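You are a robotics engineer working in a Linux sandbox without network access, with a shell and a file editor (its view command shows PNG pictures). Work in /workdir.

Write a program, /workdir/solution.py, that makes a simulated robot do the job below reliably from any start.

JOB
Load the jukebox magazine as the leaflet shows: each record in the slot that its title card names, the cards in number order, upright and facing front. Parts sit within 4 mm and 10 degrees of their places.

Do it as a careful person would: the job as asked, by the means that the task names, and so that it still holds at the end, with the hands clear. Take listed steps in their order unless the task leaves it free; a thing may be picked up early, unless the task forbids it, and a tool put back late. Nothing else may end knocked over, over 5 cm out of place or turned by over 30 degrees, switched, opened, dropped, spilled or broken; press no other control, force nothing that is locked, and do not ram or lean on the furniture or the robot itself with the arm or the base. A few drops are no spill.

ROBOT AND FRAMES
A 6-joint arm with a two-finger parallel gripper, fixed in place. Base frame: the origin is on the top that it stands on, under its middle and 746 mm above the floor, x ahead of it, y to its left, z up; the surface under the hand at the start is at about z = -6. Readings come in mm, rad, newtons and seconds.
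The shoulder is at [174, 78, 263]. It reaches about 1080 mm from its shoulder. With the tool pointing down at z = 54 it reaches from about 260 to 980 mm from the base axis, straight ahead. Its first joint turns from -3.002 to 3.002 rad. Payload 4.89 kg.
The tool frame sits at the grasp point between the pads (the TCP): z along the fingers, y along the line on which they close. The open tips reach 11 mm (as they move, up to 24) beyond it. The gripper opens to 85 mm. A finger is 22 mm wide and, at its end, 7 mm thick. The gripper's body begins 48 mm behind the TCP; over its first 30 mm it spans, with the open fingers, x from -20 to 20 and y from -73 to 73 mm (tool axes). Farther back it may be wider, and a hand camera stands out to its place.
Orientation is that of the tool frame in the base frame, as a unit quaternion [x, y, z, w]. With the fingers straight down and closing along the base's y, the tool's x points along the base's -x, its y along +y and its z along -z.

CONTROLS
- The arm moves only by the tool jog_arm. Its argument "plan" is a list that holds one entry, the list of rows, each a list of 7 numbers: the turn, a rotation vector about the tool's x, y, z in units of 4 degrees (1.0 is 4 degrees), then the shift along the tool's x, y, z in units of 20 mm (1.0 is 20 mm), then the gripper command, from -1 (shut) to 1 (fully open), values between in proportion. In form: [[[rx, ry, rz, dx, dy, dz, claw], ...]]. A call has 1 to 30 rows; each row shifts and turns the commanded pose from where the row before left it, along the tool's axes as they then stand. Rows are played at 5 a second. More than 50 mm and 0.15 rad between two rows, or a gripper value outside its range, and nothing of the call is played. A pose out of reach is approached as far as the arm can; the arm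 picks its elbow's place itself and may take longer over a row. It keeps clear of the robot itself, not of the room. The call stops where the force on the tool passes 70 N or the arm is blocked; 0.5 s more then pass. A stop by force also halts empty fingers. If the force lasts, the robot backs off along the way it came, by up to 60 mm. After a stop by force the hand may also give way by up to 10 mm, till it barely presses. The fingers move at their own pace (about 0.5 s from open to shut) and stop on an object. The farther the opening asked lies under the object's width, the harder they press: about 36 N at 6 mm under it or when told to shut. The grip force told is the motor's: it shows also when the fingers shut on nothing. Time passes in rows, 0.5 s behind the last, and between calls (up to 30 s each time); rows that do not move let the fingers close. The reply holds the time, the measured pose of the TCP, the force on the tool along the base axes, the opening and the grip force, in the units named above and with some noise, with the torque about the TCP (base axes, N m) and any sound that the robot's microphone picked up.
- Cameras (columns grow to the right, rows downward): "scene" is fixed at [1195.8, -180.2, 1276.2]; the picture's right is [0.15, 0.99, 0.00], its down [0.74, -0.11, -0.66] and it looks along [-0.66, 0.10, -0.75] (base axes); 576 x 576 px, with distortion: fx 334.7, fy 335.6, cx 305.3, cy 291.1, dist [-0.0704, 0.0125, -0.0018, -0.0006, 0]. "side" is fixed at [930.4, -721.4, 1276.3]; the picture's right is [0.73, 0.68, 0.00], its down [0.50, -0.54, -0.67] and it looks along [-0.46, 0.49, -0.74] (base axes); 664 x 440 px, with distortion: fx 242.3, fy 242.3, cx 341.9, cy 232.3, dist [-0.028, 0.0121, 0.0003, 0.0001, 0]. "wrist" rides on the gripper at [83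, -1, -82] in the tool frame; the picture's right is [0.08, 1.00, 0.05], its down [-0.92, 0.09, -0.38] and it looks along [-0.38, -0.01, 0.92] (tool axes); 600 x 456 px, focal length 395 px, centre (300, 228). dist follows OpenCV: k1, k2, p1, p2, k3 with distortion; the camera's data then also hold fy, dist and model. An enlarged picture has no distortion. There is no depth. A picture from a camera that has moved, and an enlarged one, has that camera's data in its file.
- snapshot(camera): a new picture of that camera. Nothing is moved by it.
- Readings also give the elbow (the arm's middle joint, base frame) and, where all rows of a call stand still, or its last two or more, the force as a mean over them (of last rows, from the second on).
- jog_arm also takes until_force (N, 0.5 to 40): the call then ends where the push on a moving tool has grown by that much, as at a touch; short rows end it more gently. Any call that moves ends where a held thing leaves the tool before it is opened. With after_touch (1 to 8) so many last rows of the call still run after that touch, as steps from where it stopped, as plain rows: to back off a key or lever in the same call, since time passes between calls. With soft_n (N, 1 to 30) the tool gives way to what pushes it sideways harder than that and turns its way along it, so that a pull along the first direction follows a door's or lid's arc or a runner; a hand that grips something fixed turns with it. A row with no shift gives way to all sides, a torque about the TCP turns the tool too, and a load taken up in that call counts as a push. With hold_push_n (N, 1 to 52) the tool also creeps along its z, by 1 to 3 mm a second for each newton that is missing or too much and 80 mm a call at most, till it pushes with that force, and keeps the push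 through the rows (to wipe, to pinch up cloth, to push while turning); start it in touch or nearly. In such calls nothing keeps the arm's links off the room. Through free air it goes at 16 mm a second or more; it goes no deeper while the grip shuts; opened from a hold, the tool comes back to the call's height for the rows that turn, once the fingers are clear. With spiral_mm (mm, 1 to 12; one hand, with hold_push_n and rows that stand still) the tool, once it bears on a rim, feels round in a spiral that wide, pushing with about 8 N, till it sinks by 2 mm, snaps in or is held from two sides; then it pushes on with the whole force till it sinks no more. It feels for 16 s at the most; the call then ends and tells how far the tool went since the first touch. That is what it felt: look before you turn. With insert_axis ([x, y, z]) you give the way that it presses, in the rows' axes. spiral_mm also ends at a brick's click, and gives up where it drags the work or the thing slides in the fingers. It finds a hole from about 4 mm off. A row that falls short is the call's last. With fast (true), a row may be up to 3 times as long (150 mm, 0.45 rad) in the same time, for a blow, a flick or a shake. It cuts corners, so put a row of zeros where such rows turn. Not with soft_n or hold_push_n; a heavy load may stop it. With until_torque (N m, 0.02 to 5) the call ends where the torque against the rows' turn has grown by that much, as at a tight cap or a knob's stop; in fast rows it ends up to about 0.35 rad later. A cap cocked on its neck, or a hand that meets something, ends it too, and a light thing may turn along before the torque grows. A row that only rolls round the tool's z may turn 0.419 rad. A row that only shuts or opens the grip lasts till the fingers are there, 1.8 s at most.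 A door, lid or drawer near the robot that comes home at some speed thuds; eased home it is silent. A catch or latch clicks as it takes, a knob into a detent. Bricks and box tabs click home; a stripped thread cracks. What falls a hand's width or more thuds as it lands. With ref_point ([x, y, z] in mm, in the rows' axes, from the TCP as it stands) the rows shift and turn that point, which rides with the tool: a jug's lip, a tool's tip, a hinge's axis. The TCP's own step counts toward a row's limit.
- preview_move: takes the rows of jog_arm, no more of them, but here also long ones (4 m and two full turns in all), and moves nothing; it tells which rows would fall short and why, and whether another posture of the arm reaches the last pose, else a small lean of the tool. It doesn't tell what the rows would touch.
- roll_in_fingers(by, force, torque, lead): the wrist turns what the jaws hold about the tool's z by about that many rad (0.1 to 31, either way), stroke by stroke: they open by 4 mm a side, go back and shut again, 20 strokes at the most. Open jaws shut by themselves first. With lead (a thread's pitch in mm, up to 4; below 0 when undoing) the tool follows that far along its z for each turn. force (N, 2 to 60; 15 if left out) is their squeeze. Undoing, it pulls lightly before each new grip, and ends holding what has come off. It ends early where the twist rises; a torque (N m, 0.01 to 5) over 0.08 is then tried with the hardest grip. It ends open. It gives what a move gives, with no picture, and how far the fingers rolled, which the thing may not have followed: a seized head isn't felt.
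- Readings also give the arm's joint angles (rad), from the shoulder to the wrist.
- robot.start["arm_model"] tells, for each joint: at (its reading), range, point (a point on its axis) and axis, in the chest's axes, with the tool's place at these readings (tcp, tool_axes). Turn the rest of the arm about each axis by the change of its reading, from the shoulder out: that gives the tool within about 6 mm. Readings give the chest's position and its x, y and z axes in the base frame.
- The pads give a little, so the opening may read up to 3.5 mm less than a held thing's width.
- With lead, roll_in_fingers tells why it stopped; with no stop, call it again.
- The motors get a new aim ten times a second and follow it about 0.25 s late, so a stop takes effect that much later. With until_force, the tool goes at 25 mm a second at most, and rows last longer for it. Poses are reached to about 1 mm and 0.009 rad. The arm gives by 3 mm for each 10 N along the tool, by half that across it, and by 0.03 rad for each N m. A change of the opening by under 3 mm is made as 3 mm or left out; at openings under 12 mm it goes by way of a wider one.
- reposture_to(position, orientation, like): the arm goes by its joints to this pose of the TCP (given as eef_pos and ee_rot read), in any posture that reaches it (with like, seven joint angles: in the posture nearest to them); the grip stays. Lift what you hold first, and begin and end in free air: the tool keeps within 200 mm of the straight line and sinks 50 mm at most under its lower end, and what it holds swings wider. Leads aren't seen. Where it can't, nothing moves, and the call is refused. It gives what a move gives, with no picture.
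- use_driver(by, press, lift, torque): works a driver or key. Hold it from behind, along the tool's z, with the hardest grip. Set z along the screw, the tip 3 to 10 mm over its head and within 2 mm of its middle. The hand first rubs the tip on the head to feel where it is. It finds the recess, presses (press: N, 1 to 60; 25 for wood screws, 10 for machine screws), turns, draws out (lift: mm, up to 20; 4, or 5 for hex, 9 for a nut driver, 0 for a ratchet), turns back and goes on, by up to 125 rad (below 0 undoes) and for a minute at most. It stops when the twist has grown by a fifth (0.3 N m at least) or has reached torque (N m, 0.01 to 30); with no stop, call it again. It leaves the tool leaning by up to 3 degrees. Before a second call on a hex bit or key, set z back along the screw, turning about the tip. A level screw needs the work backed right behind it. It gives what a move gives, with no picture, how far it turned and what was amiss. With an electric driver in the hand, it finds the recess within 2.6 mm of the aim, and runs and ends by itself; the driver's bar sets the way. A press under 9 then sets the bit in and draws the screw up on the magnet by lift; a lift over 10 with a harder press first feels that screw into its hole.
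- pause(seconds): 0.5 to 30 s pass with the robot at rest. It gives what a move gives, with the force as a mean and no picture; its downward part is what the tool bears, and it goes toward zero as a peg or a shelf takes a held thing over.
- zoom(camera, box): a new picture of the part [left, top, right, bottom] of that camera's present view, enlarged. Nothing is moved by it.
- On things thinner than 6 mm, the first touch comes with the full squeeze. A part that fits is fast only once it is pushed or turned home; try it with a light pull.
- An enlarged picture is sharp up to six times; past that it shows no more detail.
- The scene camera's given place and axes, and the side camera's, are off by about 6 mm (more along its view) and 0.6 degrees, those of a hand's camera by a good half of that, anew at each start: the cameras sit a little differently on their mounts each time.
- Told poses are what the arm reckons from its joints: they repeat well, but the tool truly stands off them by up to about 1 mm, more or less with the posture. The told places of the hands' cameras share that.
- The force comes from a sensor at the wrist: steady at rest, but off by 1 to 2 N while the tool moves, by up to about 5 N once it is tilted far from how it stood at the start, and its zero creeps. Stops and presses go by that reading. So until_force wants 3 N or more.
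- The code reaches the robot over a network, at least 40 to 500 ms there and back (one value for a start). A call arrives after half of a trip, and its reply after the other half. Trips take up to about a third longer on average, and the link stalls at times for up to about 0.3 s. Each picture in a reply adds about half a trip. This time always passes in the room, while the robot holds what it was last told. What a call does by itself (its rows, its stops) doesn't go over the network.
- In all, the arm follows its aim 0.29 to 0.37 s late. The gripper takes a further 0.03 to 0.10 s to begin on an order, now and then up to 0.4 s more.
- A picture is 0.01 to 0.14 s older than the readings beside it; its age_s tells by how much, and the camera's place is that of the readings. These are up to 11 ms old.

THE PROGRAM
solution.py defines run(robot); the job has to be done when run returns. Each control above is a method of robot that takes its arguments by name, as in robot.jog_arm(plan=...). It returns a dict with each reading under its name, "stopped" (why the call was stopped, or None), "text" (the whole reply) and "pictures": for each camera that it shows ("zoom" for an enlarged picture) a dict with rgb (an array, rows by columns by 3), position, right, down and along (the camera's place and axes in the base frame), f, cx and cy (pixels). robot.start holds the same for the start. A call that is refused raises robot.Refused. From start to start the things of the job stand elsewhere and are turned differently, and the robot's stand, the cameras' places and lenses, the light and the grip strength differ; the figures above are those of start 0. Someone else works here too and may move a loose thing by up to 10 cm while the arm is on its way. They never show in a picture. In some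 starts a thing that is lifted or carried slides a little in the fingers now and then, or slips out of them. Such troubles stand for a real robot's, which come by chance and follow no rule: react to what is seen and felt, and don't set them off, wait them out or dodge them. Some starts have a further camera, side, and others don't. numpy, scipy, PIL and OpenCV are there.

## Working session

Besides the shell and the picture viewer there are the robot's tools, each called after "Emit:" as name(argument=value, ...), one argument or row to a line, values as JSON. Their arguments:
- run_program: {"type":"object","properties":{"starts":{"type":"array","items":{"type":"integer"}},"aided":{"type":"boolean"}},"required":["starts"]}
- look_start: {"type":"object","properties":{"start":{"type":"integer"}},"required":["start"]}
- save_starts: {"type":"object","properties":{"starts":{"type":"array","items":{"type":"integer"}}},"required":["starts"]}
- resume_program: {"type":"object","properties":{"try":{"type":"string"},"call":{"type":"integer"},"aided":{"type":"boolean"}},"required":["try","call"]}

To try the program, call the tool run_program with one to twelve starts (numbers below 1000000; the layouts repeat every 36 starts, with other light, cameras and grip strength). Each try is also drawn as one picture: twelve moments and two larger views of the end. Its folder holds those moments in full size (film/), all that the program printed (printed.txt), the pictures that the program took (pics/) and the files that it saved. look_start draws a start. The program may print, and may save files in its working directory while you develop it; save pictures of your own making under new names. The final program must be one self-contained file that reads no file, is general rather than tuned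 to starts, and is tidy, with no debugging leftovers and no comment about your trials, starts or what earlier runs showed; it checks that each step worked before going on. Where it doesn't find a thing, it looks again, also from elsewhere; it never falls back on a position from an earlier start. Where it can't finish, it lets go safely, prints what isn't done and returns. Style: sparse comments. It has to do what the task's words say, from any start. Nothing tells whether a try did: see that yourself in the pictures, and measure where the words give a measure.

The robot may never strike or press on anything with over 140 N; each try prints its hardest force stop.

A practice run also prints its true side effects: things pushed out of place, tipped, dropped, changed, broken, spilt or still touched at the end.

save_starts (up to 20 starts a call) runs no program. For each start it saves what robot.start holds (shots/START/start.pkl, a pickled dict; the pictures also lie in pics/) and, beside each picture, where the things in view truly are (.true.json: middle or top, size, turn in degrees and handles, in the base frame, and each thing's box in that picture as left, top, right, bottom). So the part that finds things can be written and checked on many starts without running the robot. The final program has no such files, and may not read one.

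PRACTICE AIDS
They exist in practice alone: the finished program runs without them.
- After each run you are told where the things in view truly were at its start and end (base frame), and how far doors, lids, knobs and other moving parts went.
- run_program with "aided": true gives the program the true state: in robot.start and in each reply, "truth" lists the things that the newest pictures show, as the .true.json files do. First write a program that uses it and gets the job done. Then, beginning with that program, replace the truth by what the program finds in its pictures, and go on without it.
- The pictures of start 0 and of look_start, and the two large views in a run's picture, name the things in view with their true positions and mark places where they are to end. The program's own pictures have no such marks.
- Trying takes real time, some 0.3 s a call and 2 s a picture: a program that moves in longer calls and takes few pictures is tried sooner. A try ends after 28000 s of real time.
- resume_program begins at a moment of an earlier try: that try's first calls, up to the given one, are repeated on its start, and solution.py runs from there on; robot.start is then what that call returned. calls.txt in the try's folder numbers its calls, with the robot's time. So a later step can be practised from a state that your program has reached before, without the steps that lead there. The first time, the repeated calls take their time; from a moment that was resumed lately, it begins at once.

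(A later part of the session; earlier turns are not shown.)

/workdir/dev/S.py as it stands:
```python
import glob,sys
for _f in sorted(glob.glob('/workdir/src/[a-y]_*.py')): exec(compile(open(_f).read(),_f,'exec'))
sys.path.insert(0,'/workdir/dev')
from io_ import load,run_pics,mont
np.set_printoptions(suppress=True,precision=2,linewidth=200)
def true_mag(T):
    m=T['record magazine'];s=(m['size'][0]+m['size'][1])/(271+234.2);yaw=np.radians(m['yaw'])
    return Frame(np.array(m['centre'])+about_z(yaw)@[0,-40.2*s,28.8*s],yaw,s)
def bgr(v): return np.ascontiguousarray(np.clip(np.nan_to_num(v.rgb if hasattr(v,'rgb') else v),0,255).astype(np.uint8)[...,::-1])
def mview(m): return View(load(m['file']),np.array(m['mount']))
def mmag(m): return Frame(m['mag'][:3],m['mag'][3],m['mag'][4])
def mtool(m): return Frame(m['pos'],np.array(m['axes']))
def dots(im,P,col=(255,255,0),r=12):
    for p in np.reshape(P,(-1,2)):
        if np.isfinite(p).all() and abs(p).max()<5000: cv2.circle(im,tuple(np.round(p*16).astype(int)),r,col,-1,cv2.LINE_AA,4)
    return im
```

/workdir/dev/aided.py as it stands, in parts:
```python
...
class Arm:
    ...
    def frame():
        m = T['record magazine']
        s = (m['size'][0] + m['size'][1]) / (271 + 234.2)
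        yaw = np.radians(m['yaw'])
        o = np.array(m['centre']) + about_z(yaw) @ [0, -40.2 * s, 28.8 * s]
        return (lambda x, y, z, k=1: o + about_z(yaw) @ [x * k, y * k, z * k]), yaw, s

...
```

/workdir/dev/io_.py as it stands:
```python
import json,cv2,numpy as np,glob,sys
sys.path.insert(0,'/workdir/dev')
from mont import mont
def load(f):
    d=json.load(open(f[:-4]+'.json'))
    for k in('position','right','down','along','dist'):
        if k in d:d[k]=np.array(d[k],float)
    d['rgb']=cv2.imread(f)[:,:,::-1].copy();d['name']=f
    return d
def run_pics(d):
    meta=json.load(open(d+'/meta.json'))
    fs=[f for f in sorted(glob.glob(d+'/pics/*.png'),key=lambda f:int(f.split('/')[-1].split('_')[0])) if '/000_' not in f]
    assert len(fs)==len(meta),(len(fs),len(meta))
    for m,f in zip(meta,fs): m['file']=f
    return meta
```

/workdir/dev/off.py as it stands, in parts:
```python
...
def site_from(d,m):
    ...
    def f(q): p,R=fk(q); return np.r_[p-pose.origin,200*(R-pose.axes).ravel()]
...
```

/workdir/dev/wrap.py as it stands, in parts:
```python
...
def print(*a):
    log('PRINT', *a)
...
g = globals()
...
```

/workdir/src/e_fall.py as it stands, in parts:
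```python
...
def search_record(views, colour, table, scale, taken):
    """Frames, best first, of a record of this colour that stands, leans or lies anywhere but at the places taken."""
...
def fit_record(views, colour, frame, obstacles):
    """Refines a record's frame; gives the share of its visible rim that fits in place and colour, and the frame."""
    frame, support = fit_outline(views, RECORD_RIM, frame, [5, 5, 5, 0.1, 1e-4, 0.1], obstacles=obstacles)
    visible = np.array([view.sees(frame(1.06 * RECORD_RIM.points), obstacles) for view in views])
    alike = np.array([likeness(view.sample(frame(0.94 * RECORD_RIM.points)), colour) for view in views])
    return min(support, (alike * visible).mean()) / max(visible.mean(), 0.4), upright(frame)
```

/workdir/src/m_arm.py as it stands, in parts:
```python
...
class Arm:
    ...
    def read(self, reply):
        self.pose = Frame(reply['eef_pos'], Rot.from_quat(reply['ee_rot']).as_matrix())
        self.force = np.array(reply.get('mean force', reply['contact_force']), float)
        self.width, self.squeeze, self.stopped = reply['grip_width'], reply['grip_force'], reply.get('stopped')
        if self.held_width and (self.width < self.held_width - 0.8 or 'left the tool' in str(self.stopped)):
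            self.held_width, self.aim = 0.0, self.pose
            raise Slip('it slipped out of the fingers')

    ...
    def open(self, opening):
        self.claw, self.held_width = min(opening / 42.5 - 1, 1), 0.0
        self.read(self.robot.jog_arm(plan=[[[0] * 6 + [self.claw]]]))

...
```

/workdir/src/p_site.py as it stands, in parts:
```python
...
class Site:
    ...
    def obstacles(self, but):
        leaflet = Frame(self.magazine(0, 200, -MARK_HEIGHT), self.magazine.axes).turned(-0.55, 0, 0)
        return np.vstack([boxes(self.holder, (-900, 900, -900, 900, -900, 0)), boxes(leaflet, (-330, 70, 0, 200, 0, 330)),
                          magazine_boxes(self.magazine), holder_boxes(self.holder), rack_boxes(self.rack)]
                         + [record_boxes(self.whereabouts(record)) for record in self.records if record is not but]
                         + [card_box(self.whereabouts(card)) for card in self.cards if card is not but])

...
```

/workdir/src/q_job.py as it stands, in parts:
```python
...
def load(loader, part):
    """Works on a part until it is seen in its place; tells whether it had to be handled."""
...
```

```bash
cd /workdir && cat src/q_job.py
```

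```text
TRIES = 16
ROUNDS = 3

# A way to take a part: the tool's pose, the way it comes in, the opening before and after, for a grasp
# by the faces its grip (place along the rim, lean, depth), and the rise that aligns the part with the pads.
Grasp = namedtuple('Grasp', 'pose way opening width grip rise', defaults=(0, 0, None, 0))
Slide = namedtuple('Slide', 'merit pose way length pushed')
DEPTH = 16
OTHER_GRIPS = [(x, lean, depth) for depth in (DEPTH, 10, 6) for lean in (0, -0.35, 0.35, -0.7, 0.7, -1.05, 1.05)
               for x in (-13, 13, -26, 26)]
RIM_ANGLES = sorted(0.35 * np.arange(-8, 10), key=lambda angle: abs(angle - 0.2))


def grip_pose(frame, grip):
    x, lean, depth = grip
    return face_grasp(frame, x, CARD[2] / 2 - depth / frame.scale, lean)


def by_faces(frame, grips, openings=(20, 10)):
    poses = [(grip_pose(frame, grip), grip) for grip in grips]
    return [Grasp(pose, pose.axes[:, 2], opening, CARD[1], grip) for opening in openings for pose, grip in poses]


def by_edges(frame, x, lean, spare, ease=0.0):
    """Fingertips beside the long edges of a card whose y points down; ease lets the hand stay more upright than the card."""
    slope = np.clip(np.arcsin(frame.axes[2, 2]), -ease, ease)
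    level, width = frame.turned(np.pi / 2 - slope, 0, 0), frame.scale * (CARD[2] * np.cos(slope) + CARD[1] * abs(slope))
    axes = level.axes @ tool_axes(0, lean)
    corner = level(x, 0, CARD[1] / 2 - CARD[2] / 2 * abs(np.sin(slope)))
    pose = Frame(corner - axes @ [11 * np.sign(lean), 0, tip_reach(width + spare)], axes)
    return Grasp(pose, -level.axes[:, 2], width + spare, width, None)


def lying(frame):
    return [flip for flip in flipped(frame) if flip.axes[2, 1] < -0.4]


def any_grasps(frame):
    choices = product((0.15, 0.35), (12, 6), (0, -0.45), (0, 16, -16, 32, -32), lying(frame))
    grasps = [by_edges(flip, x, lean, spare, ease) for ease, spare, lean, x, flip in choices]
    return grasps + [grasp for flip in flipped(frame) for grasp in by_faces(flip, OTHER_GRIPS)]


def by_rim(frame, angle=0.35, lean=0.0, depth=32, spare=24):
    """Fingers on a record's faces at this angle round its rim; lean keeps the hand steeper than the record."""
    square = face_grasp(frame.turned(0, angle, 0), 0, RECORD_RADIUS - depth / frame.scale)
    pivot = Frame(square(0, 0, TIP - depth / 2), square.axes)
    pose = square.carried(pivot, pivot.turned(lean * np.sign(square.axes[2, 1]), 0, 0))
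    return Grasp(pose, square.axes[:, 2], spare + depth * np.tan(lean), RECORD_THICKNESS, (angle, lean, depth), 190 * lean)


def by_hole(frame, lean):
    """One fingertip in the hole of a record whose y points down, the other beside its rim; leaning, they hold by their corners."""
    level, width = frame.turned(np.pi / 2, 0, 0), 68 if lean else 71.5
    axes, opening = level.axes @ tool_axes(0, lean), frame.scale * width + 9
    pose = Frame(level(0, RECORD_RADIUS - width / 2, 2) - axes @ [10 * np.sign(lean), 0, tip_reach(opening)], axes)
    return Grasp(pose, -level.axes[:, 2], opening, frame.scale * width)


def from_above(grasps):
    return [grasp for grasp in grasps if grasp.pose.axes[2, 2] < -0.5]


def sliding_poses(frame, way):
    """Poses of the shut fingers for sliding a card this way, and whether they are behind its edge or on its face."""
    normal, slope = frame.axes[:, 1], downhill(frame)
    along = way * abs(normal[2]) - UP * (way @ slope)
    edge = frame.origin - frame.scale * along / np.max(2 * abs(along @ frame.axes) / CARD + 1e-9)
    for lean, quarter in product((0, 0.3), (1, 3, 0, 2)):
        axes = Rot.from_rotvec(lean * np.cross(UP, way)).as_matrix() @ tool_axes(heading(way) + quarter * np.pi / 2)
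        tip = TIP * axes[:, 2] - abs(axes[2, :2]) @ [11, 6.5] * UP
        for depth in (5, 2, -1):
            pose = Frame(edge - depth * UP - tip, axes)
            while clearance(hand_boxes(pose + -4 * UP, 0), card_box(frame)) < 4:
                pose += -way
            yield pose, True
        yield Frame(frame.origin + 8 * slope + (3 + 10 * np.linalg.norm(slope)) * UP - tip, axes), False


class Loader:
    """Takes and sets down parts of one kind; shape gives their boxes, and bands are pairs of points that bear their colour."""

    def __init__(self, site, shape, bands, standoff):
        self.site, self.arm, self.eyes = site, site.arm, site.eyes
        self.shape, self.bands, self.standoff, self.in_vain = shape, bands, standoff, []

    def room(self, grasp, obstacles):
        if grasp.pose.axes[2, 2] > -0.05 or abs(wrap(grasp.pose.yaw - self.arm.easy_head(grasp.pose))) > 2.8:
            return -99
        bodies = [self.arm.body(grasp.pose + -back * grasp.way, grasp.opening) for back in (0, 15, 45)]
        return clearance(np.vstack(bodies), obstacles)

    def failures(self, pose):
        return sum(np.linalg.norm(pose.origin - other.origin) < 18 and np.linalg.norm(pose.axes - other.axes) < 0.7
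                   for other in self.in_vain)

    def choose(self, part, grasps):
        """The first of the grasps with ample room, else the one with the most; None if none will do."""
        obstacles = self.site.obstacles(part)
        rooms = [min(3, round(self.room(grasp, obstacles))) for grasp in grasps]
        for i in sorted(range(len(grasps)), key=lambda i: -rooms[i])[:40]:
            pose, way = grasps[i][:2]
            if rooms[i] >= 1 and self.arm.reaches(pose + -45 * way, pose + 5 * way):
                return grasps[i]
        return None

    def glide(self, part, goal):
        """Goes over to a pose no higher than the hand, and the part if it is held, must."""
        arm, obstacles = self.arm, self.site.obstacles(part)

        def free(pose):
            held = [self.shape(part.frame.carried(arm.pose, pose))] if arm.held_width else []
            return clearance(np.vstack([arm.body(pose, arm.width), *held]), obstacles) > 12

        for height in goal.origin[2] + np.arange(0, 300, 15):
            stops = arm.aim.at_height(max(height, arm.aim.origin[2])), goal.at_height(height)
            if all(map(free, arm.path(stops, 20)[0][len(arm.path(stops[:1], 20)[0]) - 1:])):
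                break
        start = arm.pose
        try:
            if not arm.travel(*stops, goal, step=20 if arm.held_width else 35):
                arm.move(goal, step=5, until_force=8)
        finally:
            if arm.held_width:
                part.frame = part.frame.carried(start, arm.pose)

    def take(self, part, grasp):
        arm = self.arm
        self.in_vain.append(grasp.pose)
        arm.open(grasp.opening)
        self.glide(part, grasp.pose + -self.standoff * grasp.way)
        bands = part.frame(self.bands[:, :, None] + grid(0, np.arange(-3, 3.1, 0.5), 0))
        if likeness(self.eyes.picture().sample(bands), part.colour).max((1, 2)).mean() < 0.55:
            raise Trouble('it is no longer where it was')
        arm.move(grasp.pose + -(grasp.grip[2] + 4 if grasp.grip else 6) * grasp.way, step=5, until_force=8)
        arm.travel(grasp.pose + (0 if grasp.grip else 6) * grasp.way, step=4 if grasp.grip else 1.5, until_force=5)
        if (arm.pose.origin - grasp.pose.origin) @ grasp.way < (-3 if grasp.grip else 0):
            raise Trouble('a finger came down on something')
        arm.take(grasp.width, grasp.rise)
        part.grip, self.in_vain = grasp.grip, []
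        part.frame += grasp.pose.axes[:, 1] * grasp.pose.local(arm.pose.origin)[1]

    def grab(self, part, grasps):
        """Takes the part in one of these ways; tells whether any had room."""
        grasp = self.choose(part, [grasp for grasp in from_above(grasps) if not self.failures(grasp.pose)])
        if grasp:
            self.take(part, grasp)
        return grasp is not None

    def set_down(self, part, frames):
        """Lets the held part go at the first of these places that has room."""
        arm = self.arm
        put = self.choose(part, [Grasp(arm.pose.carried(part.frame, frame) + 5 * UP, -UP, arm.width + 12) for frame in frames])
        if put is None:
            raise Trouble('there is no room to set it down')
        self.glide(part, put.pose + 25 * UP)
        arm.settle()
        start = arm.pose
        arm.travel(put.pose + -3.5 * UP, step=2, until_force=4)
        part.frame = part.frame.carried(start, arm.pose)
        arm.open(put.opening)
        arm.travel(arm.aim + -35 * arm.aim.axes[:, 2], step=7)
        arm.move(Frame(arm.aim.origin + 110 * UP, tool_axes(put.pose.yaw, arm.coordinates(put.pose)[4] / 3.5)))


class RecordLoader(Loader):
    def __init__(self, site):
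        super().__init__(site, record_boxes, RECORD_TOP.points[:, None] * [[0.98], [-0.98]], 75)
        self.parts, self.locate, self.check, self.rest = site.records, site.locate_record, site.check_record, []

    def rim_grasps(self, frame):
        """Grasps by the faces, first those from which the arm can lift straight up."""
        grips = product((0, 0.35, 0.65), (32, 22, 15), (24, 12), RIM_ANGLES, flipped(frame)[::3])
        grasps = from_above(by_rim(flip, angle, lean, depth, spare) for lean, depth, spare, angle, flip in grips)
        return sorted(grasps, key=lambda grasp: self.arm.overreach(grasp.pose + 220 * UP))

    def free_rest(self, record):
        """Frames of the record lying on the dividers of the magazine or the rack, with room at its overhanging rim."""
        site, obstacles = self.site, self.site.obstacles(record)
        for spot in [site.magazine(105, 70, 5)] + [site.rack(x + y / 4, y, 46) for x in (0, -40, 40) for y in (-80, 0, 80)]:
            frames = [Frame(spot, record.frame.yaw + turn, site.rack.scale).turned(np.pi / 2, 0, 0) for turn in range(6)]
            if clearance(record_boxes(frames[0] + 5 * UP), obstacles) > 0 and self.choose(record, self.rim_grasps(frames[0])):
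                return [flip for frame in frames for flip in flipped(frame)[::2]]
        raise Lost('it lies flat, and there is no room to get it upright')

    def fetch(self, record):
        """Takes the record by its faces, or one that lies flat by its hole and rim."""
        site, frame = self.site, record.frame
        self.arm.fly(by_rim(Frame(frame.origin, site.rack.axes)).pose.at_height(max(frame.origin[2], site.table + 100) + 180))
        if frame is record.home:
            self.take(record, by_rim(frame))
        elif not self.grab(record, self.rim_grasps(frame)):
            self.rest, leans = self.free_rest(record), (0,) if frame.origin[2] > site.table + 4 else (0.3, -0.3)
            ways = product(lying(frame)[:1], leans, RIM_ANGLES)
            if not self.grab(record, [by_hole(flip.turned(0, angle, 0), lean) for flip, lean, angle in ways]):
                raise Lost('the fingers cannot get at it')

    def lift(self, record, *onward):
        """Lifts the record over the others, and carries it on at that height."""
        arm, seat = self.arm, self.site.seat(record)
        height = by_rim(seat, depth=record.grip[2]).pose.origin[2] + 2 * RECORD_RADIUS * seat.scale + 45
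        start = [arm.aim + rise * UP for rise in (10, 25, 45, 70) if arm.aim.origin[2] + rise < height]
        arm.move(*start, *(pose.at_height(height) for pose in (arm.aim, *onward)), step=40)

    def put(self, record, frame):
        arm, seat = self.arm, by_rim(frame, depth=record.grip[2]).pose
        arm.move(seat.at_height(arm.aim.origin[2]), seat + 100 * UP, step=30)
        arm.travel(seat + 25 * UP, step=4, until_force=5)
        if not arm.lower(seat, 42):
            raise Trouble('it does not go into the slot')
        arm.open(9)
        arm.move(arm.aim + -45 * seat.axes[:, 2], step=15)

    def insert(self, record):
        site, magazine = self.site, self.site.magazine
        self.lift(record, Frame(magazine(record.place.origin[0] / 2, -30, 0), tool_axes(magazine.yaw - np.pi / 2, 0.05)))
        if not site.follow_magazine(self.eyes.picture(magazine.origin, 260)):
            site.refind_magazine(490)
        self.put(record, site.seat(record))

    def put_away(self, record):
        if record.grip:
            self.lift(record)
            self.put(record, record.home)
        else:
            self.set_down(record, self.rest + [record.frame])


class CardLoader(Loader):
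    def __init__(self, site):
        super().__init__(site, card_box, grid(np.arange(-38, 39, 4), 0, [18, -18]), 45)
        self.parts, self.locate, self.check, self.bench = site.cards, site.locate_card, site.check_card, None

    def vacant(self, frame, card):
        return clearance(card_box(frame), np.vstack([card_box(other.frame) for other in self.parts if other is not card])) > 0

    def free_bench(self, card):
        """The frame of a card that stands on a bare part of the table."""
        holder, things = self.site.holder, self.site.obstacles(card)[1:]
        frames = [Frame(holder(x, y, CARD[2] / 2), holder.axes, holder.scale) for x, y in [(0, -190), (-40, -260), (-160, -240)]]
        return max(frames, key=lambda frame: min(30, round(clearance(card_box(frame), things))))

    def grips(self, card):
        """Grips with which the hand, which is wider than the rails, comes down between two records."""
        seat, records = self.site.seat(card), np.vstack([record_boxes(self.site.seat(record)) for record in self.site.records])
        grips = [(x, lean, DEPTH) for lean in sorted(np.arange(-8, 5) * 0.05, key=abs) for x in (CARD[0] / 6, -CARD[0] / 6)]
        room = {grip: min(6, clearance(hand_boxes(grip_pose(seat, grip), 10), records)) for grip in grips}
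        return [grip for grip in sorted(grips, key=room.get, reverse=True) if room[grip] > max(room.values()) - 2]

    def fetch(self, card):
        """Takes the card upright, or brings a fallen card one step nearer to that."""
        if not self.vacant(self.site.seat(card), card):
            raise Lost('another card is in its pocket')
        frame, grips, self.bench = card.frame, self.grips(card), self.free_bench(card)
        self.arm.fly(Frame(frame.at_height(self.site.magazine(0, 0, 200)[2]).origin, tool_axes(self.bench.yaw, -0.2)))
        ends = flipped(frame)[1:2] if card.printed else lying(frame)
        if card.printed and (self.grab(card, by_faces(frame, grips, (20,))) or self.grab(card, by_faces(frame, OTHER_GRIPS))):
            if card.grip not in grips or frame.axes[2, 2] < 0.97:
                self.regrip(card)
        elif self.grab(card, [by_edges(end, 26, 0, 12, 0.15) for end in ends if frame.origin[2] < self.site.table + 2]):
            self.stand(card)
        elif self.grab(card, any_grasps(frame)):
            self.lay(card)
        else:
            self.slide(card)

    def lay(self, card):
        """Lays the held card on the bare table, or lets it tip over there, face up if the hand allows."""
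        frames = [self.bench.turned(0, 0, yaw).turned(*tilt * np.array(axis)).turned(side * np.pi / 2, 0, 0)
                  for side in (-1, 1) for yaw in (0, np.pi) for tilt in (0, 0.5, 1.0, 1.36)
                  for axis in ([1, 0, 0], [-1, 0, 0], [0, 1, 0], [0, -1, 0])]
        self.set_down(card, [frame.at_height(self.site.table + half_height(frame)) for frame in frames])

    def stand(self, card):
        """Stands a card that is held by its edges on end in a free pocket or slot, where its faces can be taken."""
        magazine, holder = self.site.magazine, self.site.holder
        places = [(magazine, x + 12, y, z - CARD[2] / 2) for x, y, z in POCKETS[:2:-1]]
        places += [(holder, x, y, 7.7) for x, y in HOLDER_SLOTS]
        feet = [Frame(thing(*place), thing.axes, thing.scale).turned(-0.12, 0, 0) for thing, *place in places]
        frames = [Frame(foot(0, 0, CARD[0] / 2), foot.axes, foot.scale).turned(0, np.pi / 2, 0) for foot in feet]
        self.set_down(card, [flip for frame in frames if self.vacant(frame, card) for flip in flipped(frame)])

    def slides(self, card):
        """Ways to slide the card off what it leans on, or to where the fingers fit beside it."""
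        frame, obstacles = min(flipped(card.frame), key=lambda flip: flip.axes[2, 1]), self.site.obstacles(card)
        slope, wedged = np.linalg.norm(downhill(frame)), min(0, clearance(card_box(frame, 2), obstacles)) - 1
        ways = [(thing.yaw + quarter * np.pi / 2, 30) for thing in (self.site.holder, self.site.magazine) for quarter in range(4)]
        for yaw, least in ways + [(heading(downhill(frame)), 10)] * int(slope > 0.2):
            way, merits = about_z(yaw)[:, 0], {}
            for length in range(0, 200, 10):
                there = frame + length * way
                if clearance(card_box(there, 2), obstacles) < wedged:
                    break
                room = max(clearance(card_box(there), obstacles[1:]) - 30,
                           *(self.room(by_edges(there + 3 * UP, x, 0, 24, 0.35), obstacles) for x in (-16, 16)))
                merits[length] = (min(room, 3) - length / 200 if room > 0 else length / 200 - 9) - least / 4
                if room >= 3 and length >= 40:
                    break
            for pose, pushed in sliding_poses(frame, way):
                depth = (frame.origin - pose(0, 0, TIP))[2]
                worth = 7 * pushed - 20 * self.failures(Frame(pose.origin, yaw)) - pose.axes[2, 2] + depth / 30
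                room = min(5, self.room(Grasp(pose, -UP), obstacles))
                for length, merit in merits.items():
                    room = min(room, self.room(Grasp(pose + (length + 4) * way, -UP), obstacles))
                    if room < 1:
                        break
                    if length >= least:
                        yield Slide(merit + worth + room / 50, pose, way, length, pushed)

    def slide(self, card):
        """Pushes the card by its edge or draws it under a fingertip, a little downhill so that it comes to lie flat."""
        arm, slide = self.arm, max(self.slides(card), key=lambda slide: slide.merit, default=None)
        if slide is None:
            raise Lost('the fingers cannot get at it')
        _, pose, way, length, pushed = slide
        across = np.cross(UP, way)
        aside = across * np.clip(25 * across @ downhill(card.frame), -7, 7)
        self.in_vain.append(Frame(pose.origin, heading(way)))
        arm.open(0)
        self.glide(card, pose + 45 * UP)
        arm.travel(pose + 10 * UP, step=4, until_force=5)
        if pushed:
            arm.travel(pose + -4 * UP, step=1.5, until_force=4)
            start = arm.aim + 0.5 * UP
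            arm.travel(start, start + aside + (length + 4) * way, step=4, until_force=10)
        else:
            start, stops = arm.touch(pose + -25 * UP), np.r_[0:min(length, 20), min(length, 20):length:10j]
            arm.travel(*(start + stop * way + min(stop / 20, 1) * aside for stop in stops), until_force=20, hold_push_n=8)
            arm.aim = arm.pose
        card.frame += (arm.pose.origin - start.origin) * [1, 1, 0]

    def end_offset(self, view, card, frame):
        """How far the card's end on the camera's side is from that of this frame, along and across the card."""
        corner = min(grid(CARD[0] / 2 - 1, 0, [-CARD[2] / 2, CARD[2] / 2]), key=lambda corner: view.project(frame(corner))[1])
        xs, ys = np.arange(-14, 14, 0.2), np.arange(-6, 6.1, 0.2)
        colours, own = tint(np.nan_to_num(view.sample(frame(corner + grid(xs, ys, 0))))), tint(card.colour)
        colours = colours @ unit(own - own.mean())
        colours = np.maximum(colours - np.percentile(colours, 30, axis=1, keepdims=True), 0)
        amount = ndimage.gaussian_filter1d(colours.sum(1), 1.5)
        end = np.cumprod(amount > amount.min() + 0.15 * max(np.ptp(amount), 10 * np.ptp(own))).sum()
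        profile = colours[max(end - 20, 0):end + 1].sum(0) ** 2 + 1e-9
        return np.array([xs[end], profile @ ys / profile.sum(), 0])

    def regrip(self, card):
        """Stands the card on the table, which levels it, and shifts the loosened fingers to the right grip."""
        arm, stand = self.arm, grip_pose(self.bench, card.grip)
        self.glide(card, stand + 28 * UP)
        arm.touch(stand + -8 * UP, 12)
        arm.open(8)
        arm.travel(stand, step=3, until_force=8)
        along = self.end_offset(self.eyes.picture(), card, self.bench)[0]
        card.grip, card.frame = self.grips(card)[0], self.bench + along * self.bench.axes[:, 0]
        arm.move(grip_pose(card.frame, card.grip), step=4, until_force=8)
        arm.take(CARD[1])

    def insert(self, card):
        site, arm, magazine = self.site, self.arm, self.site.magazine
        height = grip_pose(self.bench.at_height(site.holder(0, 0, 85)[2]), card.grip).origin[2]
        axes = tool_axes(magazine.yaw, card.grip[1])
        out = Frame(magazine(magazine.local(arm.aim.origin)[0], -125, 0), axes)
        station = Frame(magazine(10, -125, 0), tool_axes(magazine.yaw, 0, 0.27))
        arm.move(arm.aim + 8 * UP, arm.aim + 20 * UP, *(pose.at_height(height) for pose in (arm.aim, out, station)), step=35)
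        if not site.follow_magazine(self.eyes.picture()):
            site.refind_magazine()
            station = Frame(site.magazine(0, -125, 310), axes)
            arm.move(station, station.at_height(height))
        hover = grip_pose(site.seat(card), card.grip).at_height(height)
        before = hover + -50 * site.magazine.axes[:, 1]
        arm.move(before, hover, step=25)
        view = self.eyes.picture()
        site.follow_magazine(view)
        seat = grip_pose(site.seat(card), card.grip)
        offset = self.end_offset(view, card, site.seat(card).carried(seat, arm.pose))
        if abs(offset[0]) < 4:
            seat += site.magazine.axes @ (offset * [-0.6, -1, 0])
            arm.travel(seat + 15 * UP, step=4, until_force=5)
            if arm.lower(seat, 3.5):
                # On its way out the front finger tips the card against the pocket's back wall.
                arm.open(9)
                arm.move(*(arm.aim + site.magazine.axes @ [0, y, z] for y, z in [(1, 8), (5.5, 10), (5.5, 24)]), step=5)
                return
        arm.move(hover, before, step=20)
        card.frame = site.seat(card).carried(seat, arm.pose)
        self.regrip(card)
        raise Trouble('it had shifted in the fingers')

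    put_away = lay


def load(loader, part):
    """Works on a part until it is seen in its place; tells whether it had to be handled."""
    arm, handled = loader.arm, False
    for _ in range(TRIES):
        try:
            if part.done:
                loader.check(part)
            if not (part.done or part.known or arm.held_width):
                loader.locate(part)
            part.known = False
            if not (part.done or arm.held_width):
                handled = True
                loader.fetch(part)
            if arm.held_width > 10:
                loader.put_away(part)
            elif arm.held_width:
                loader.insert(part)
                loader.check(part)
            if part.done:
                break
        except Lost as trouble:
            print(f'{part.name}: {trouble}')
            break
        except (Trouble, ValueError, arm.robot.Refused) as trouble:
            print(f'{part.name}: {trouble}')
            if isinstance(trouble, Slip):
                part.frame += (arm.pose.origin - part.frame.origin) * [1, 1, 0]
            if not arm.held_width:
                arm.withdraw()
    if arm.held_width:
        loader.put_away(part)
    return handled


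def run(robot):
    site = Site(robot)
    try:
        site.survey()
        steps = [(loader, part) for loader in (RecordLoader(site), CardLoader(site)) for part in loader.parts]
        for _ in range(ROUNDS):
            if not any([load(loader, part) for loader, part in steps]):
                break
    except (Trouble, ValueError, robot.Refused) as trouble:
        print(f'The job is not finished: {trouble}')
    for part in site.records + site.cards:
        if not part.done:
            print(f'Not done: the {part.name} is not in its place')
    try:
        site.stand_clear()
    except (Trouble, robot.Refused) as trouble:
        print(f'The hand is not clear: {trouble}')
```

```bash
cd /workdir && cat dev/off.py; echo -----; cat dev/t21.py; echo -----; cat dev/wrap.py; echo -----; cat dev/expG.py; ls runs | tail -40; nproc
```

```text
exec(open('/workdir/dev/S.py').read())
import json,re,time
def site_from(d,m):
    j=Site.__new__(Site); a=j.arm=Arm.__new__(Arm); j.eyes=None
    a.pivot=np.array([60,0,263.]); a.pose=a.aim=mtool(m); a.claw=0;a.width=37;a.held_width=0; a.reaches=lambda *s:True
    j.magazine=mmag(m); h=m['holder']; j.holder=Frame(h[:3],h[3],h[4]); j.table=m['table']; j.records=[];j.cards=[]
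    nums=dict(re.findall(r'found (\w+ \w+) (\d+)',open(d+'/log.txt').read()))
    for n,p in m['parts'].items():
        q=Part(n,Frame(p[3],np.array(p[4]),h[4]),np.array(p[0])); q.frame=Frame(p[1],np.array(p[2]),h[4]); q.number=int(nums[n])
        (j.cards if 'card' in n else j.records).append(q)
    for c,r,p in zip(j.cards,j.records,POCKETS): c.place=Frame(p,0.); r.place=Frame(MARKS[c.number-1]+[0,85.8,41],-np.pi/2)
    j.rack=Frame(np.mean([r.home.origin for r in j.records],0),j.holder.axes,h[4]).at_height(j.table)
    return j
import pickle
AM=pickle.load(open(sorted(glob.glob('/workdir/shots/*/start.pkl'))[0],'rb'))['arm_model']
_i=[0,1,3,4,5,6]; _at=np.array(AM['at'])[_i]; _pt=np.array(AM['point'])[_i]+[0,0,263]; _ax=np.array(AM['axis'])[_i]; _rg=np.array(AM['range'])[_i]
def fk(q):
    p=np.array(AM['tcp'])+[0,0,263]; R=np.array(AM['tool_axes']).T
    Ts=Rot.from_rotvec(_ax*(q-_at)[:,None]).as_matrix()
    for k in range(5,-1,-1): p=_pt[k]+Ts[k]@(p-_pt[k]); R=Ts[k]@R
    return p,R
def ik(arm,pose):
    c=arm.coordinates(pose); e=arm.easy_head(pose)
    q0=np.clip([wrap(e-np.pi),0.5,1.2,1.7,1.57,-(c[3]-e)],_rg[:,0]+.01,_rg[:,1]-.01)
    def f(q): p,R=fk(q); return np.r_[p-pose.origin,200*(R-pose.axes).ravel()]
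    r=least_squares(f,q0,bounds=_rg.T,max_nfev=40); return r.x,np.linalg.norm(r.fun)
def site_true(T):
    j=Site.__new__(Site); a=j.arm=Arm.__new__(Arm); j.eyes=None; a.pivot=np.array([60,0,263.]); a.claw=0;a.width=37;a.held_width=0
    a.reaches=lambda *s:all(ik(a,p)[1]<1 for p in s)
    j.magazine=true_mag(T); s=j.magazine.scale; j.table=j.magazine.origin[2]-60*s; j.records=[];j.cards=[]
    yaw=np.radians(T['red title card']['yaw'])
    for n,k,p in zip('red yellow green blue orange purple'.split(),(1,3,4,6,8,10),POCKETS):
        c=Part(n+' card',Frame(T[n+' title card']['centre'],yaw,s),None); r=Part(n+' record',Frame(T[n+' record']['centre'],yaw,s),None)
        c.place=Frame(p,0.); r.place=Frame(MARKS[k-1]+[0,85.8,41],-np.pi/2); r.frame=j.seat(r); j.cards.append(c); j.records.append(r); c.number=r.number=k
    j.holder,j.rack=[Frame(np.mean([r.home.origin for r in P],0),yaw,s).at_height(j.table) for P in (j.cards,j.records)]
    return j
-----
exec(open('/workdir/dev/off.py').read())
np.set_printoptions(suppress=True,precision=0,linewidth=200); ims=[]
for d in sys.argv[1:]:
    ms=run_pics(d); done=[]
    for a,b in zip(ms,ms[1:]):
        if a['tag'].endswith('see_rack') and b['tag'].endswith('see_rack') and a['part'] not in done and a['part']:
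            done.append(a['part']); j=site_from(d,b); views=[mview(a),mview(b)]
            r=[r for r in j.records if r.name==a['part']][0]; t0=time.time(); ob=j.obstacles(r)
            im=[vividness(v,r.colour) for v in views]
            fs=search_record(views,r.colour,j.table,j.rack.scale); t1=time.time()
            fits=[fit_record(views,r.colour,f,ob) for f in fs[:4]]; c,f=max(fits,key=lambda x:x[0]); t=b['truth'][r.name]
            print(d[-7:],r.name[:3],'%.2f'%c,f.origin-t['centre'],'tilt %.0f'%np.degrees(np.arccos(f.axes[2,1])),t['tilt'],'home %.2f'%fit_record(views,r.colour,r.home,ob)[0],'%.0fs'%(t1-t0),flush=True)
-----


# ---- development wrapper: logging only ----
import builtins, json, sys, traceback
np.set_printoptions(suppress=True, precision=1, linewidth=220)
class G: T = {}; meta = []; clock = 0; job = None
def log(*a):
    with open('log.txt', 'a') as f: builtins.print('%6.1f' % G.clock, *a, file=f)
def print(*a):
    log('PRINT', *a)
def callers():
    out, f = [], sys._getframe(2)
    while f:
        n = f.f_code.co_name
        if f.f_globals is globals() and n not in ('inner', 'run', 'call', 'picture', 'look', '<listcomp>'): out.append(n)
        f = f.f_back
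    return '/'.join(out[::-1])
def tname(p): return p.name.replace('card', 'title card')
def tmag():
    m = G.T.get('record magazine')
    if not m: return G.job.magazine
    s = (m['size'][0] + m['size'][1]) / (271 + 234.2); yaw = np.radians(m['yaw'])
    if G.job.magazine is not None and abs(wrap(G.job.magazine.yaw - yaw)) < 0.015: yaw = G.job.magazine.yaw
    return Frame(np.array(m['centre']) + about_z(yaw) @ [0, -40.2 * s, 28.3 * s], yaw, s)
class Spy:
    def __init__(self, robot):
        self._r = robot; self.start = {k: v for k, v in robot.start.items() if k != 'truth'}; self.Refused = robot.Refused
        self._note(robot.start)
    def _note(self, r):
        G.clock = r.get('clock', G.clock); G.gf = getattr(G, 'gf', [])[-1:] + [r.get('grip_force')]
        if G.job and getattr(G.job, 'arm', None) and G.job.arm.held_width and r.get('grip_width', 99) < G.job.arm.held_width - 0.35: log('WIDTH', r['grip_width'], G.job.arm.held_width, r['grip_force'])
        for t in r.get('truth', []):
            o = G.T.get(t['name'])
            if o and ('magazine' in t['name']) and np.linalg.norm(np.subtract(o['centre'], t['centre'])) > 1.8: log('MOVED', t['name'], o['centre'], t['centre'])
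            G.T[t['name']] = t
    def __getattr__(self, name):
        def call(**k):
            r = getattr(self._r, name)(**k); self._note(r)
            if name in ('zoom', 'snapshot'):
                j = G.job; M = j.magazine
                G.meta.append(dict(tag=callers(), part=getattr(G, 'part', ''), pos=j.arm.pose.origin.tolist(), axes=j.arm.pose.axes.tolist(), truth=dict(G.T), mount=j.eyes.mount.tolist(), table=j.table,
                                   mag=M and [*M.origin, M.yaw, M.scale], holder=j.holder and [*j.holder.origin, j.holder.yaw, j.holder.scale], grip=getattr(getattr(G, 'p', None), 'grip', None), parts={str(p.name): [p.colour.tolist(), p.frame.origin.tolist(), p.frame.axes.tolist(), p.home.origin.tolist(), p.home.axes.tolist()] for p in j.records + j.cards}))
            if name == 'jog_arm' and '/slide' in callers() and 'glide' not in callers() and 'open' not in callers(): log('   d', 'H' * ('hold_push_n' in k), G.job.holder.local(np.array(r['eef_pos']) - [0, 0, TIP]), r['contact_force'], (r.get('stopped') or '')[:70])
            if r.get('stopped') and 'until_force' not in k: log('STOP', callers(), r['stopped'])
            for l in r['text'].split('\n'):
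                if name == 'jog_arm' and not l.startswith(('clock', 'eef', 'ee_', 'contact_force:', 'ft_', 'grip_', 'joint', 'elbow', 'chest', 'mean f', 'stop')) and 'as much as was asked' not in l and 'heard' not in l: log('NOTE', l)
            return {k: v for k, v in r.items() if k != 'truth'}
        return call
def hook(owner, name, after, before=None):
    d = owner if isinstance(owner, dict) else None
    if (name not in d) if d else not hasattr(owner, name): return
    f = d[name] if d else getattr(owner, name)
    def inner(*a, **k):
        if before: before(*a, **k)
        r = f(*a, **k)
        try: after(r, *a, **k)
        except Exception as e: log('hook failed', name, repr(e))
        return r
    if d: d[name] = inner
    else: setattr(owner, name, inner)
def true_of(p):
    t = G.T.get(tname(p))
    return t and (np.array(t['centre']), t['tilt'], t['yaw'])
def state(p):
    t, M = true_of(p), tmag()
    return t and f'true {M.local(t[0]) - p.place.origin} tilt {t[1]} yaw {np.degrees(wrap(np.radians(t[2]) - M.yaw)):.0f}'
def where(p):
    t, M = true_of(p), tmag()
    return t and f'at {M.local(t[0])} home{p.home.local(t[0])} tilt {t[1]} yaw {np.degrees(wrap(np.radians(t[2]) - M.yaw)):.0f}'
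def setpart(j, p, *a, **k): G.part = p.name; G.p = p
def inhand():
    t = true_of(G.p)
    return t and f'inhand {G.job.arm.pose.local(t[0])} tilt {t[1]}'
g = globals()
hook(g, 'guess_magazine', lambda r, v: log('guess %.2f' % r[0], r[1].origin))
hook(g, 'calibrate', lambda r, *a: log('calib', tmag().local(r[0].origin) if 'record magazine' in G.T else '', 's %.3f' % r[0].scale, r[1][:3], np.degrees(r[1][3:]), 'rms %.2f' % r[2], 'table %.1f' % a[2], G.T.get('record magazine', {}).get('foot_top_z')))
hook(g, 'refit_magazine', lambda r, v, p, o: log('  refit', callers().split('/')[0], np.isfinite(p[:, 0]).sum(), o.local(r.origin)[:2], '%.2f' % np.degrees(r.yaw - o.yaw)))
def _fit(r, *a, **k): G.support = r[1]
hook(g, 'fit_outline', _fit)
def _survey(parts):
    for p in parts:
        t = true_of(p); log('found', p.name, p.number, t and p.frame.local(t[0]), p.colour)
hook(Site, 'survey_cards', lambda r, j: _survey(j.cards))
hook(Site, 'survey_records', lambda r, j: _survey(j.records))
hook(g, 'load', lambda *a: None, lambda j, p: (setpart(j, p), p.done or log('LOAD', p.name)))
def _check(r, j, p, *a):
    s = j.seat(p); log('CHECK', p.name, p.done, 'sup %.2f' % G.support, (p.frame.origin - s.origin) @ j.magazine.axes, Rot.from_matrix(s.axes.T @ p.frame.axes).as_rotvec(degrees=True), state(p))
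for _n in ('check_record', 'check_card'): hook(Site, _n, _check)
def _located(r, j, p):
    t = true_of(p); log('LOCATED', p.name, 'printed' * int(p.printed), 'done' * int(p.done), 'H', j.holder.local(p.frame.origin), 'up', (p.frame.axes[2] * 10), 'err', t and p.frame.origin - t[0], where(p))
for _n in ('locate_record', 'locate_card'): hook(Site, _n, _located)
hook(Site, 'inspect_card', lambda r, j, c, spot: log('  inspect', j.holder.local(spot)[:2], '%.2f' % r[0]))
def _held(r, j, v, c, f):
    t = true_of(c); log('  held', r[:2], 'true', t and f.local(t[0]), t and t[1]); G.meta[-1]['held'] = [f.origin.tolist(), f.axes.tolist()]
hook(CardLoader, 'end_offset', _held)
hook(Loader, 'choose', lambda r, j, c, gs: log('  chose', r and ([i for i, x in enumerate(gs) if x is r][0], len(gs)), r and np.degrees(j.arm.coordinates(r.pose)[3:] - [j.site.holder.yaw, 0, 0]), r and '%.0f' % r.opening, r and r.grip and np.array(r.grip)))
for _n in ('lay', 'stand', 'slide', 'regrip'): hook(CardLoader, _n, lambda *a: None, lambda *a, n=_n: log(' ', n.upper()))
hook(Site, 'inspect_record', lambda r, j, c, spot, h: log('  inspect', j.magazine.local(spot)[:2], '%.2f' % r[0], true_of(c) and r[1].origin - true_of(c)[0]))
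hook(RecordLoader, 'lay', lambda *a: None, lambda *a: log('  LAY'))
hook(Site, 'follow_magazine', lambda r, *a: r or log('  NOT FOLLOWED', callers()))
def _lower(j, seat, *a): G.seat = seat
hook(Arm, 'lower', lambda r, a, seat, *k: log('  lowered', r, (a.pose.origin - seat.origin) @ G.job.magazine.axes, inhand()), _lower)
hook(Arm, 'rest', lambda r, a: callers().endswith('lower') and log('  press', (a.pose.origin - G.seat.origin) @ G.job.magazine.axes, (r - G.free) @ G.job.magazine.axes))
hook(Arm, 'settle', lambda r, a: setattr(G, 'free', r))
hook(Arm, 'take', lambda r, a, w, *k: log('  took', a.held_width, a.width, G.gf[-2:], '%.1f' % w, a.force, inhand()))
hook(Site, '__init__', lambda r, j, robot: None, lambda j, robot: setattr(G, 'job', j))
_run = run
def run(robot):
    try: _run(Spy(robot))
    except Exception: log('CRASH', traceback.format_exc())
    for p in G.job.records + G.job.cards:
        if p.place is not None: log('FINAL', p.name, p.done, state(p))
    json.dump(G.meta, open('meta.json', 'w'))
-----

# deliberate drops of records while they are lifted or carried; no cards
TRIES = 9
_insert = RecordLoader.insert
def insert(self, record):
    if not hasattr(G, 'rng'): G.rng = np.random.default_rng(int(abs(self.site.magazine.origin[0]) * 10)); G.victims = list(range(6))
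    k = self.parts.index(record)
    if k in G.victims:
        G.victims.remove(k); G.fuse = int(G.rng.choice([5, 5, 6, 6, 7, 8, 9, 10, 12, 15, 18]))
    _insert(self, record)
RecordLoader.insert = insert
G.fuse = None
_get = Spy.__getattr__
def _jog(self, plan, **k):
    call = _get(self, 'jog_arm')
    if G.fuse is None or not G.job.arm.held_width:
        G.fuse = None
        return call(plan=plan, **k)
    rows = [r[:6] + [r[6] if i < G.fuse else -0.85] for i, r in enumerate(plan[0][:G.fuse + 3])]
    call(plan=[rows]); r = call(plan=[[[0] * 6 + [-1]]]); log('DROPPED', G.fuse, len(plan[0])); G.fuse = None
    return r
Spy.jog_arm = _jog
_load = load
def load(loader, part):
    if 'card' in part.name: raise Trouble('experiment ends')
    return _load(loader, part)
028_start104
028_start105
028_start106
028_start107
028_start108
028_start109
028_start110
029_start29
029_start3
029_start30
029_start31
029_start33
029_start35
030_start30
030_start31
030_start5
031_start2019
031_start2020
031_start2021
031_start2022
031_start2023
031_start2024
031_start2025
031_start2026
031_start2027
031_start2028
031_start2029
031_start2030
032_start0
032_start10
033_start0
033_start10
033_start21
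034_start21
035_start21
036_start21
037_start21
038_start21
038_start27
038_start3
2
```

```bash
cd /workdir && cat dev/S.py | head -50; cat dev/lr.sh; for d in runs/032_* runs/033_* runs/038_*; do python3 - $d <<'E'
import json,sys,collections
m=json.load(open(sys.argv[1]+'/meta.json'))
print(sys.argv[1],collections.Counter(x['part'] for x in m if 'inspect_record' in x['tag']))
E
done; grep -n -A14 "LOAD green record" runs/038_start3/log.txt | cut -c1-170 | head -60
```

```text
import glob,sys
for _f in sorted(glob.glob('/workdir/src/[a-y]_*.py')): exec(compile(open(_f).read(),_f,'exec'))
sys.path.insert(0,'/workdir/dev')
from io_ import load,run_pics,mont
np.set_printoptions(suppress=True,precision=2,linewidth=200)
def true_mag(T):
    m=T['record magazine'];s=(m['size'][0]+m['size'][1])/(271+234.2);yaw=np.radians(m['yaw'])
    return Frame(np.array(m['centre'])+about_z(yaw)@[0,-40.2*s,28.8*s],yaw,s)
def bgr(v): return np.ascontiguousarray(np.clip(np.nan_to_num(v.rgb if hasattr(v,'rgb') else v),0,255).astype(np.uint8)[...,::-1])
def mview(m): return View(load(m['file']),np.array(m['mount']))
def mmag(m): return Frame(m['mag'][:3],m['mag'][3],m['mag'][4])
def mtool(m): return Frame(m['pos'],np.array(m['axes']))
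def dots(im,P,col=(255,255,0),r=12):
    for p in np.reshape(P,(-1,2)):
        if np.isfinite(p).all() and abs(p).max()<5000: cv2.circle(im,tuple(np.round(p*16).astype(int)),r,col,-1,cv2.LINE_AA,4)
    return im
#!/bin/bash
for d in "$@"; do echo "== $d"; sed -n '/LOAD/,$p' $d/log.txt | grep -v "refit\|Not done\|FINAL.*card\|FINAL.*True\|press\|WIDTH\|experiment ends" | python3 -c "
import sys,re
L=[re.sub(' +',' ',l).strip() for l in sys.stdin]; out=[]
for i,l in enumerate(L):
    t,w=l.split(' ',1); n=L[i+1] if i+1<len(L) else ''; p=L[i-1]
    if w.startswith('took') and 'DROPPED' in n or 'DROPPED' in p or w.startswith('CHECK') and 'False' in w and 'inspect' in n: continue
    if w.startswith('LOAD'): out.append('\n'+t+' '+w[5:8]+':')
    elif w.startswith('inspect'): out.append('i'+re.search(r'\] (\S+)',w)[1])
    elif w.startswith('LOCATED'): out.append('@'+t+' '+re.sub(r' home\[.*\]','',w[w.index('err'):]))
    elif w.startswith('CHECK'): out.append('CHECK '+w.split()[3]+' '+w[w.index('true'):])
    elif w.startswith('lowered'): out.append(w[:w.index(']')+1])
    else: out.append(re.sub(r'PRINT \w+ record: ','!',w)[:110]+';')
print(' '.join(out).strip())
"; done
runs/032_start0 Counter({'yellow record': 21, 'red record': 18, 'orange record': 12, 'green record': 6, 'blue record': 6, 'purple record': 6})
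runs/032_start10 Counter({'red record': 18, 'yellow record': 6})
runs/033_start0 Counter({'orange record': 30, 'yellow record': 21, 'purple record': 12, 'red record': 6, 'green record': 6, 'blue record': 6})
runs/033_start10 Counter({'orange record': 24, 'red record': 6, 'yellow record': 6, 'green record': 6, 'blue record': 6, 'purple record': 6})
runs/033_start21 Counter({'orange record': 42, 'blue record': 36, 'red record': 18, 'yellow record': 15, 'green record': 6, 'purple record': 6})
runs/038_start21 Counter({'green record': 48, 'yellow record': 24, 'blue record': 12, 'red record': 6, 'orange record': 6, 'purple record': 6})
runs/038_start27 Counter({'yellow record': 24, 'blue record': 15, 'red record': 6, 'green record': 6, 'orange record': 6, 'purple record': 6})
runs/038_start3 Counter({'green record': 33, 'red record': 27, 'orange record': 21, 'yellow record': 18, 'blue record': 6, 'purple record': 6})
50: 317.5 LOAD green record
51- 333.7   took 1.9 1.9 [86.3, 86.5] 2.0 [ 0.1 -0.6  0.9] inhand [ 0.1  1.3 84.3] tilt 90
52- 337.6 WIDTH 0.0 1.9 74.7
53- 337.6 DROPPED 5 24
54- 337.6 PRINT green record: it slipped out of the fingers
55- 345.8   refit load 10 [0.  0.4] -0.01
56- 345.8 CHECK green record False sup 0.31 [-186.    42.8   -0.4] [-0.1 -0.1 95.5] true [-199.5   32.6    0.4] tilt 93 yaw 7
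57- 356.8   inspect [-221.   23.] 0.60 [-1.8 -0.8 -1.4]
58- 370.2   inspect [-235.8  119.1] 0.48 [-1.3 -0.8 -1. ]
59- 383.7   inspect [ 0. 85.] 0.45 [-2.  -1.8 -2.2]
60- 397.0   inspect [-236.7  119.1] 0.46 [-1.3 -1.  -0.9]
61- 410.3   inspect [-150. -220.] 0.39 [-20.    4.5   3. ]
62- 423.9   inspect [-233.9  136.7] 0.40 [-1.8 -1.  -2.5]
63- 437.4   inspect [-449.9    0.7] 0.59 [-1.7 -0.5 -1.2]
64- 450.9   inspect [-235.4  119.1] 0.47 [-1.4 -0.9 -1.1]
```

```bash
cd /workdir && export OMP_NUM_THREADS=1 && cat > dev/t23.py <<'E'
exec(open('/workdir/dev/off.py').read())
def triples(d):
    ms=run_pics(d); i=0
    while i<len(ms):
        if 'inspect_record' in ms[i]['tag']:
            k=i
            while k+1<len(ms) and 'inspect_record' in ms[k+1]['tag']: k+=1
            for a in range(i,k-1,3): yield a,ms[a:a+3],ms[k]['truth'][ms[i]['part']]
            i=k+1
        else: i+=1
if __name__=='__main__':
  out=[]
  for d in sys.argv[2:]:
    for a,tr,t in triples(d):
        j=site_from(d,tr[-1]); views=[mview(m) for m in tr]; r=[r for r in j.records if r.name==tr[0]['part']][0]
        taken=[o.frame.origin for o in j.records if o is not r]; ob=j.obstacles(r)
        gs=search_record(views,r.colour,j.table,j.rack.scale,taken)[:4]+[r.home]
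        fits=[fit_record(views,r.colour,f,ob) for f in gs]
        out.append((d,a,t,[(g.origin,g.axes) for g in gs],[(c,f.origin,f.axes) for c,f in fits]))
  pickle.dump(out,open(sys.argv[1],'wb'))
E
(time python3 dev/t23.py /tmp/d1.pkl runs/032_* runs/033_start0 runs/033_start10 runs/038_start27) 2>&1 | grep -v "^$\|user\|sys" &
python3 dev/t23.py /tmp/d2.pkl runs/033_start21 runs/038_start21 runs/038_start3; wait
```

```text
real	3m4.094s
```

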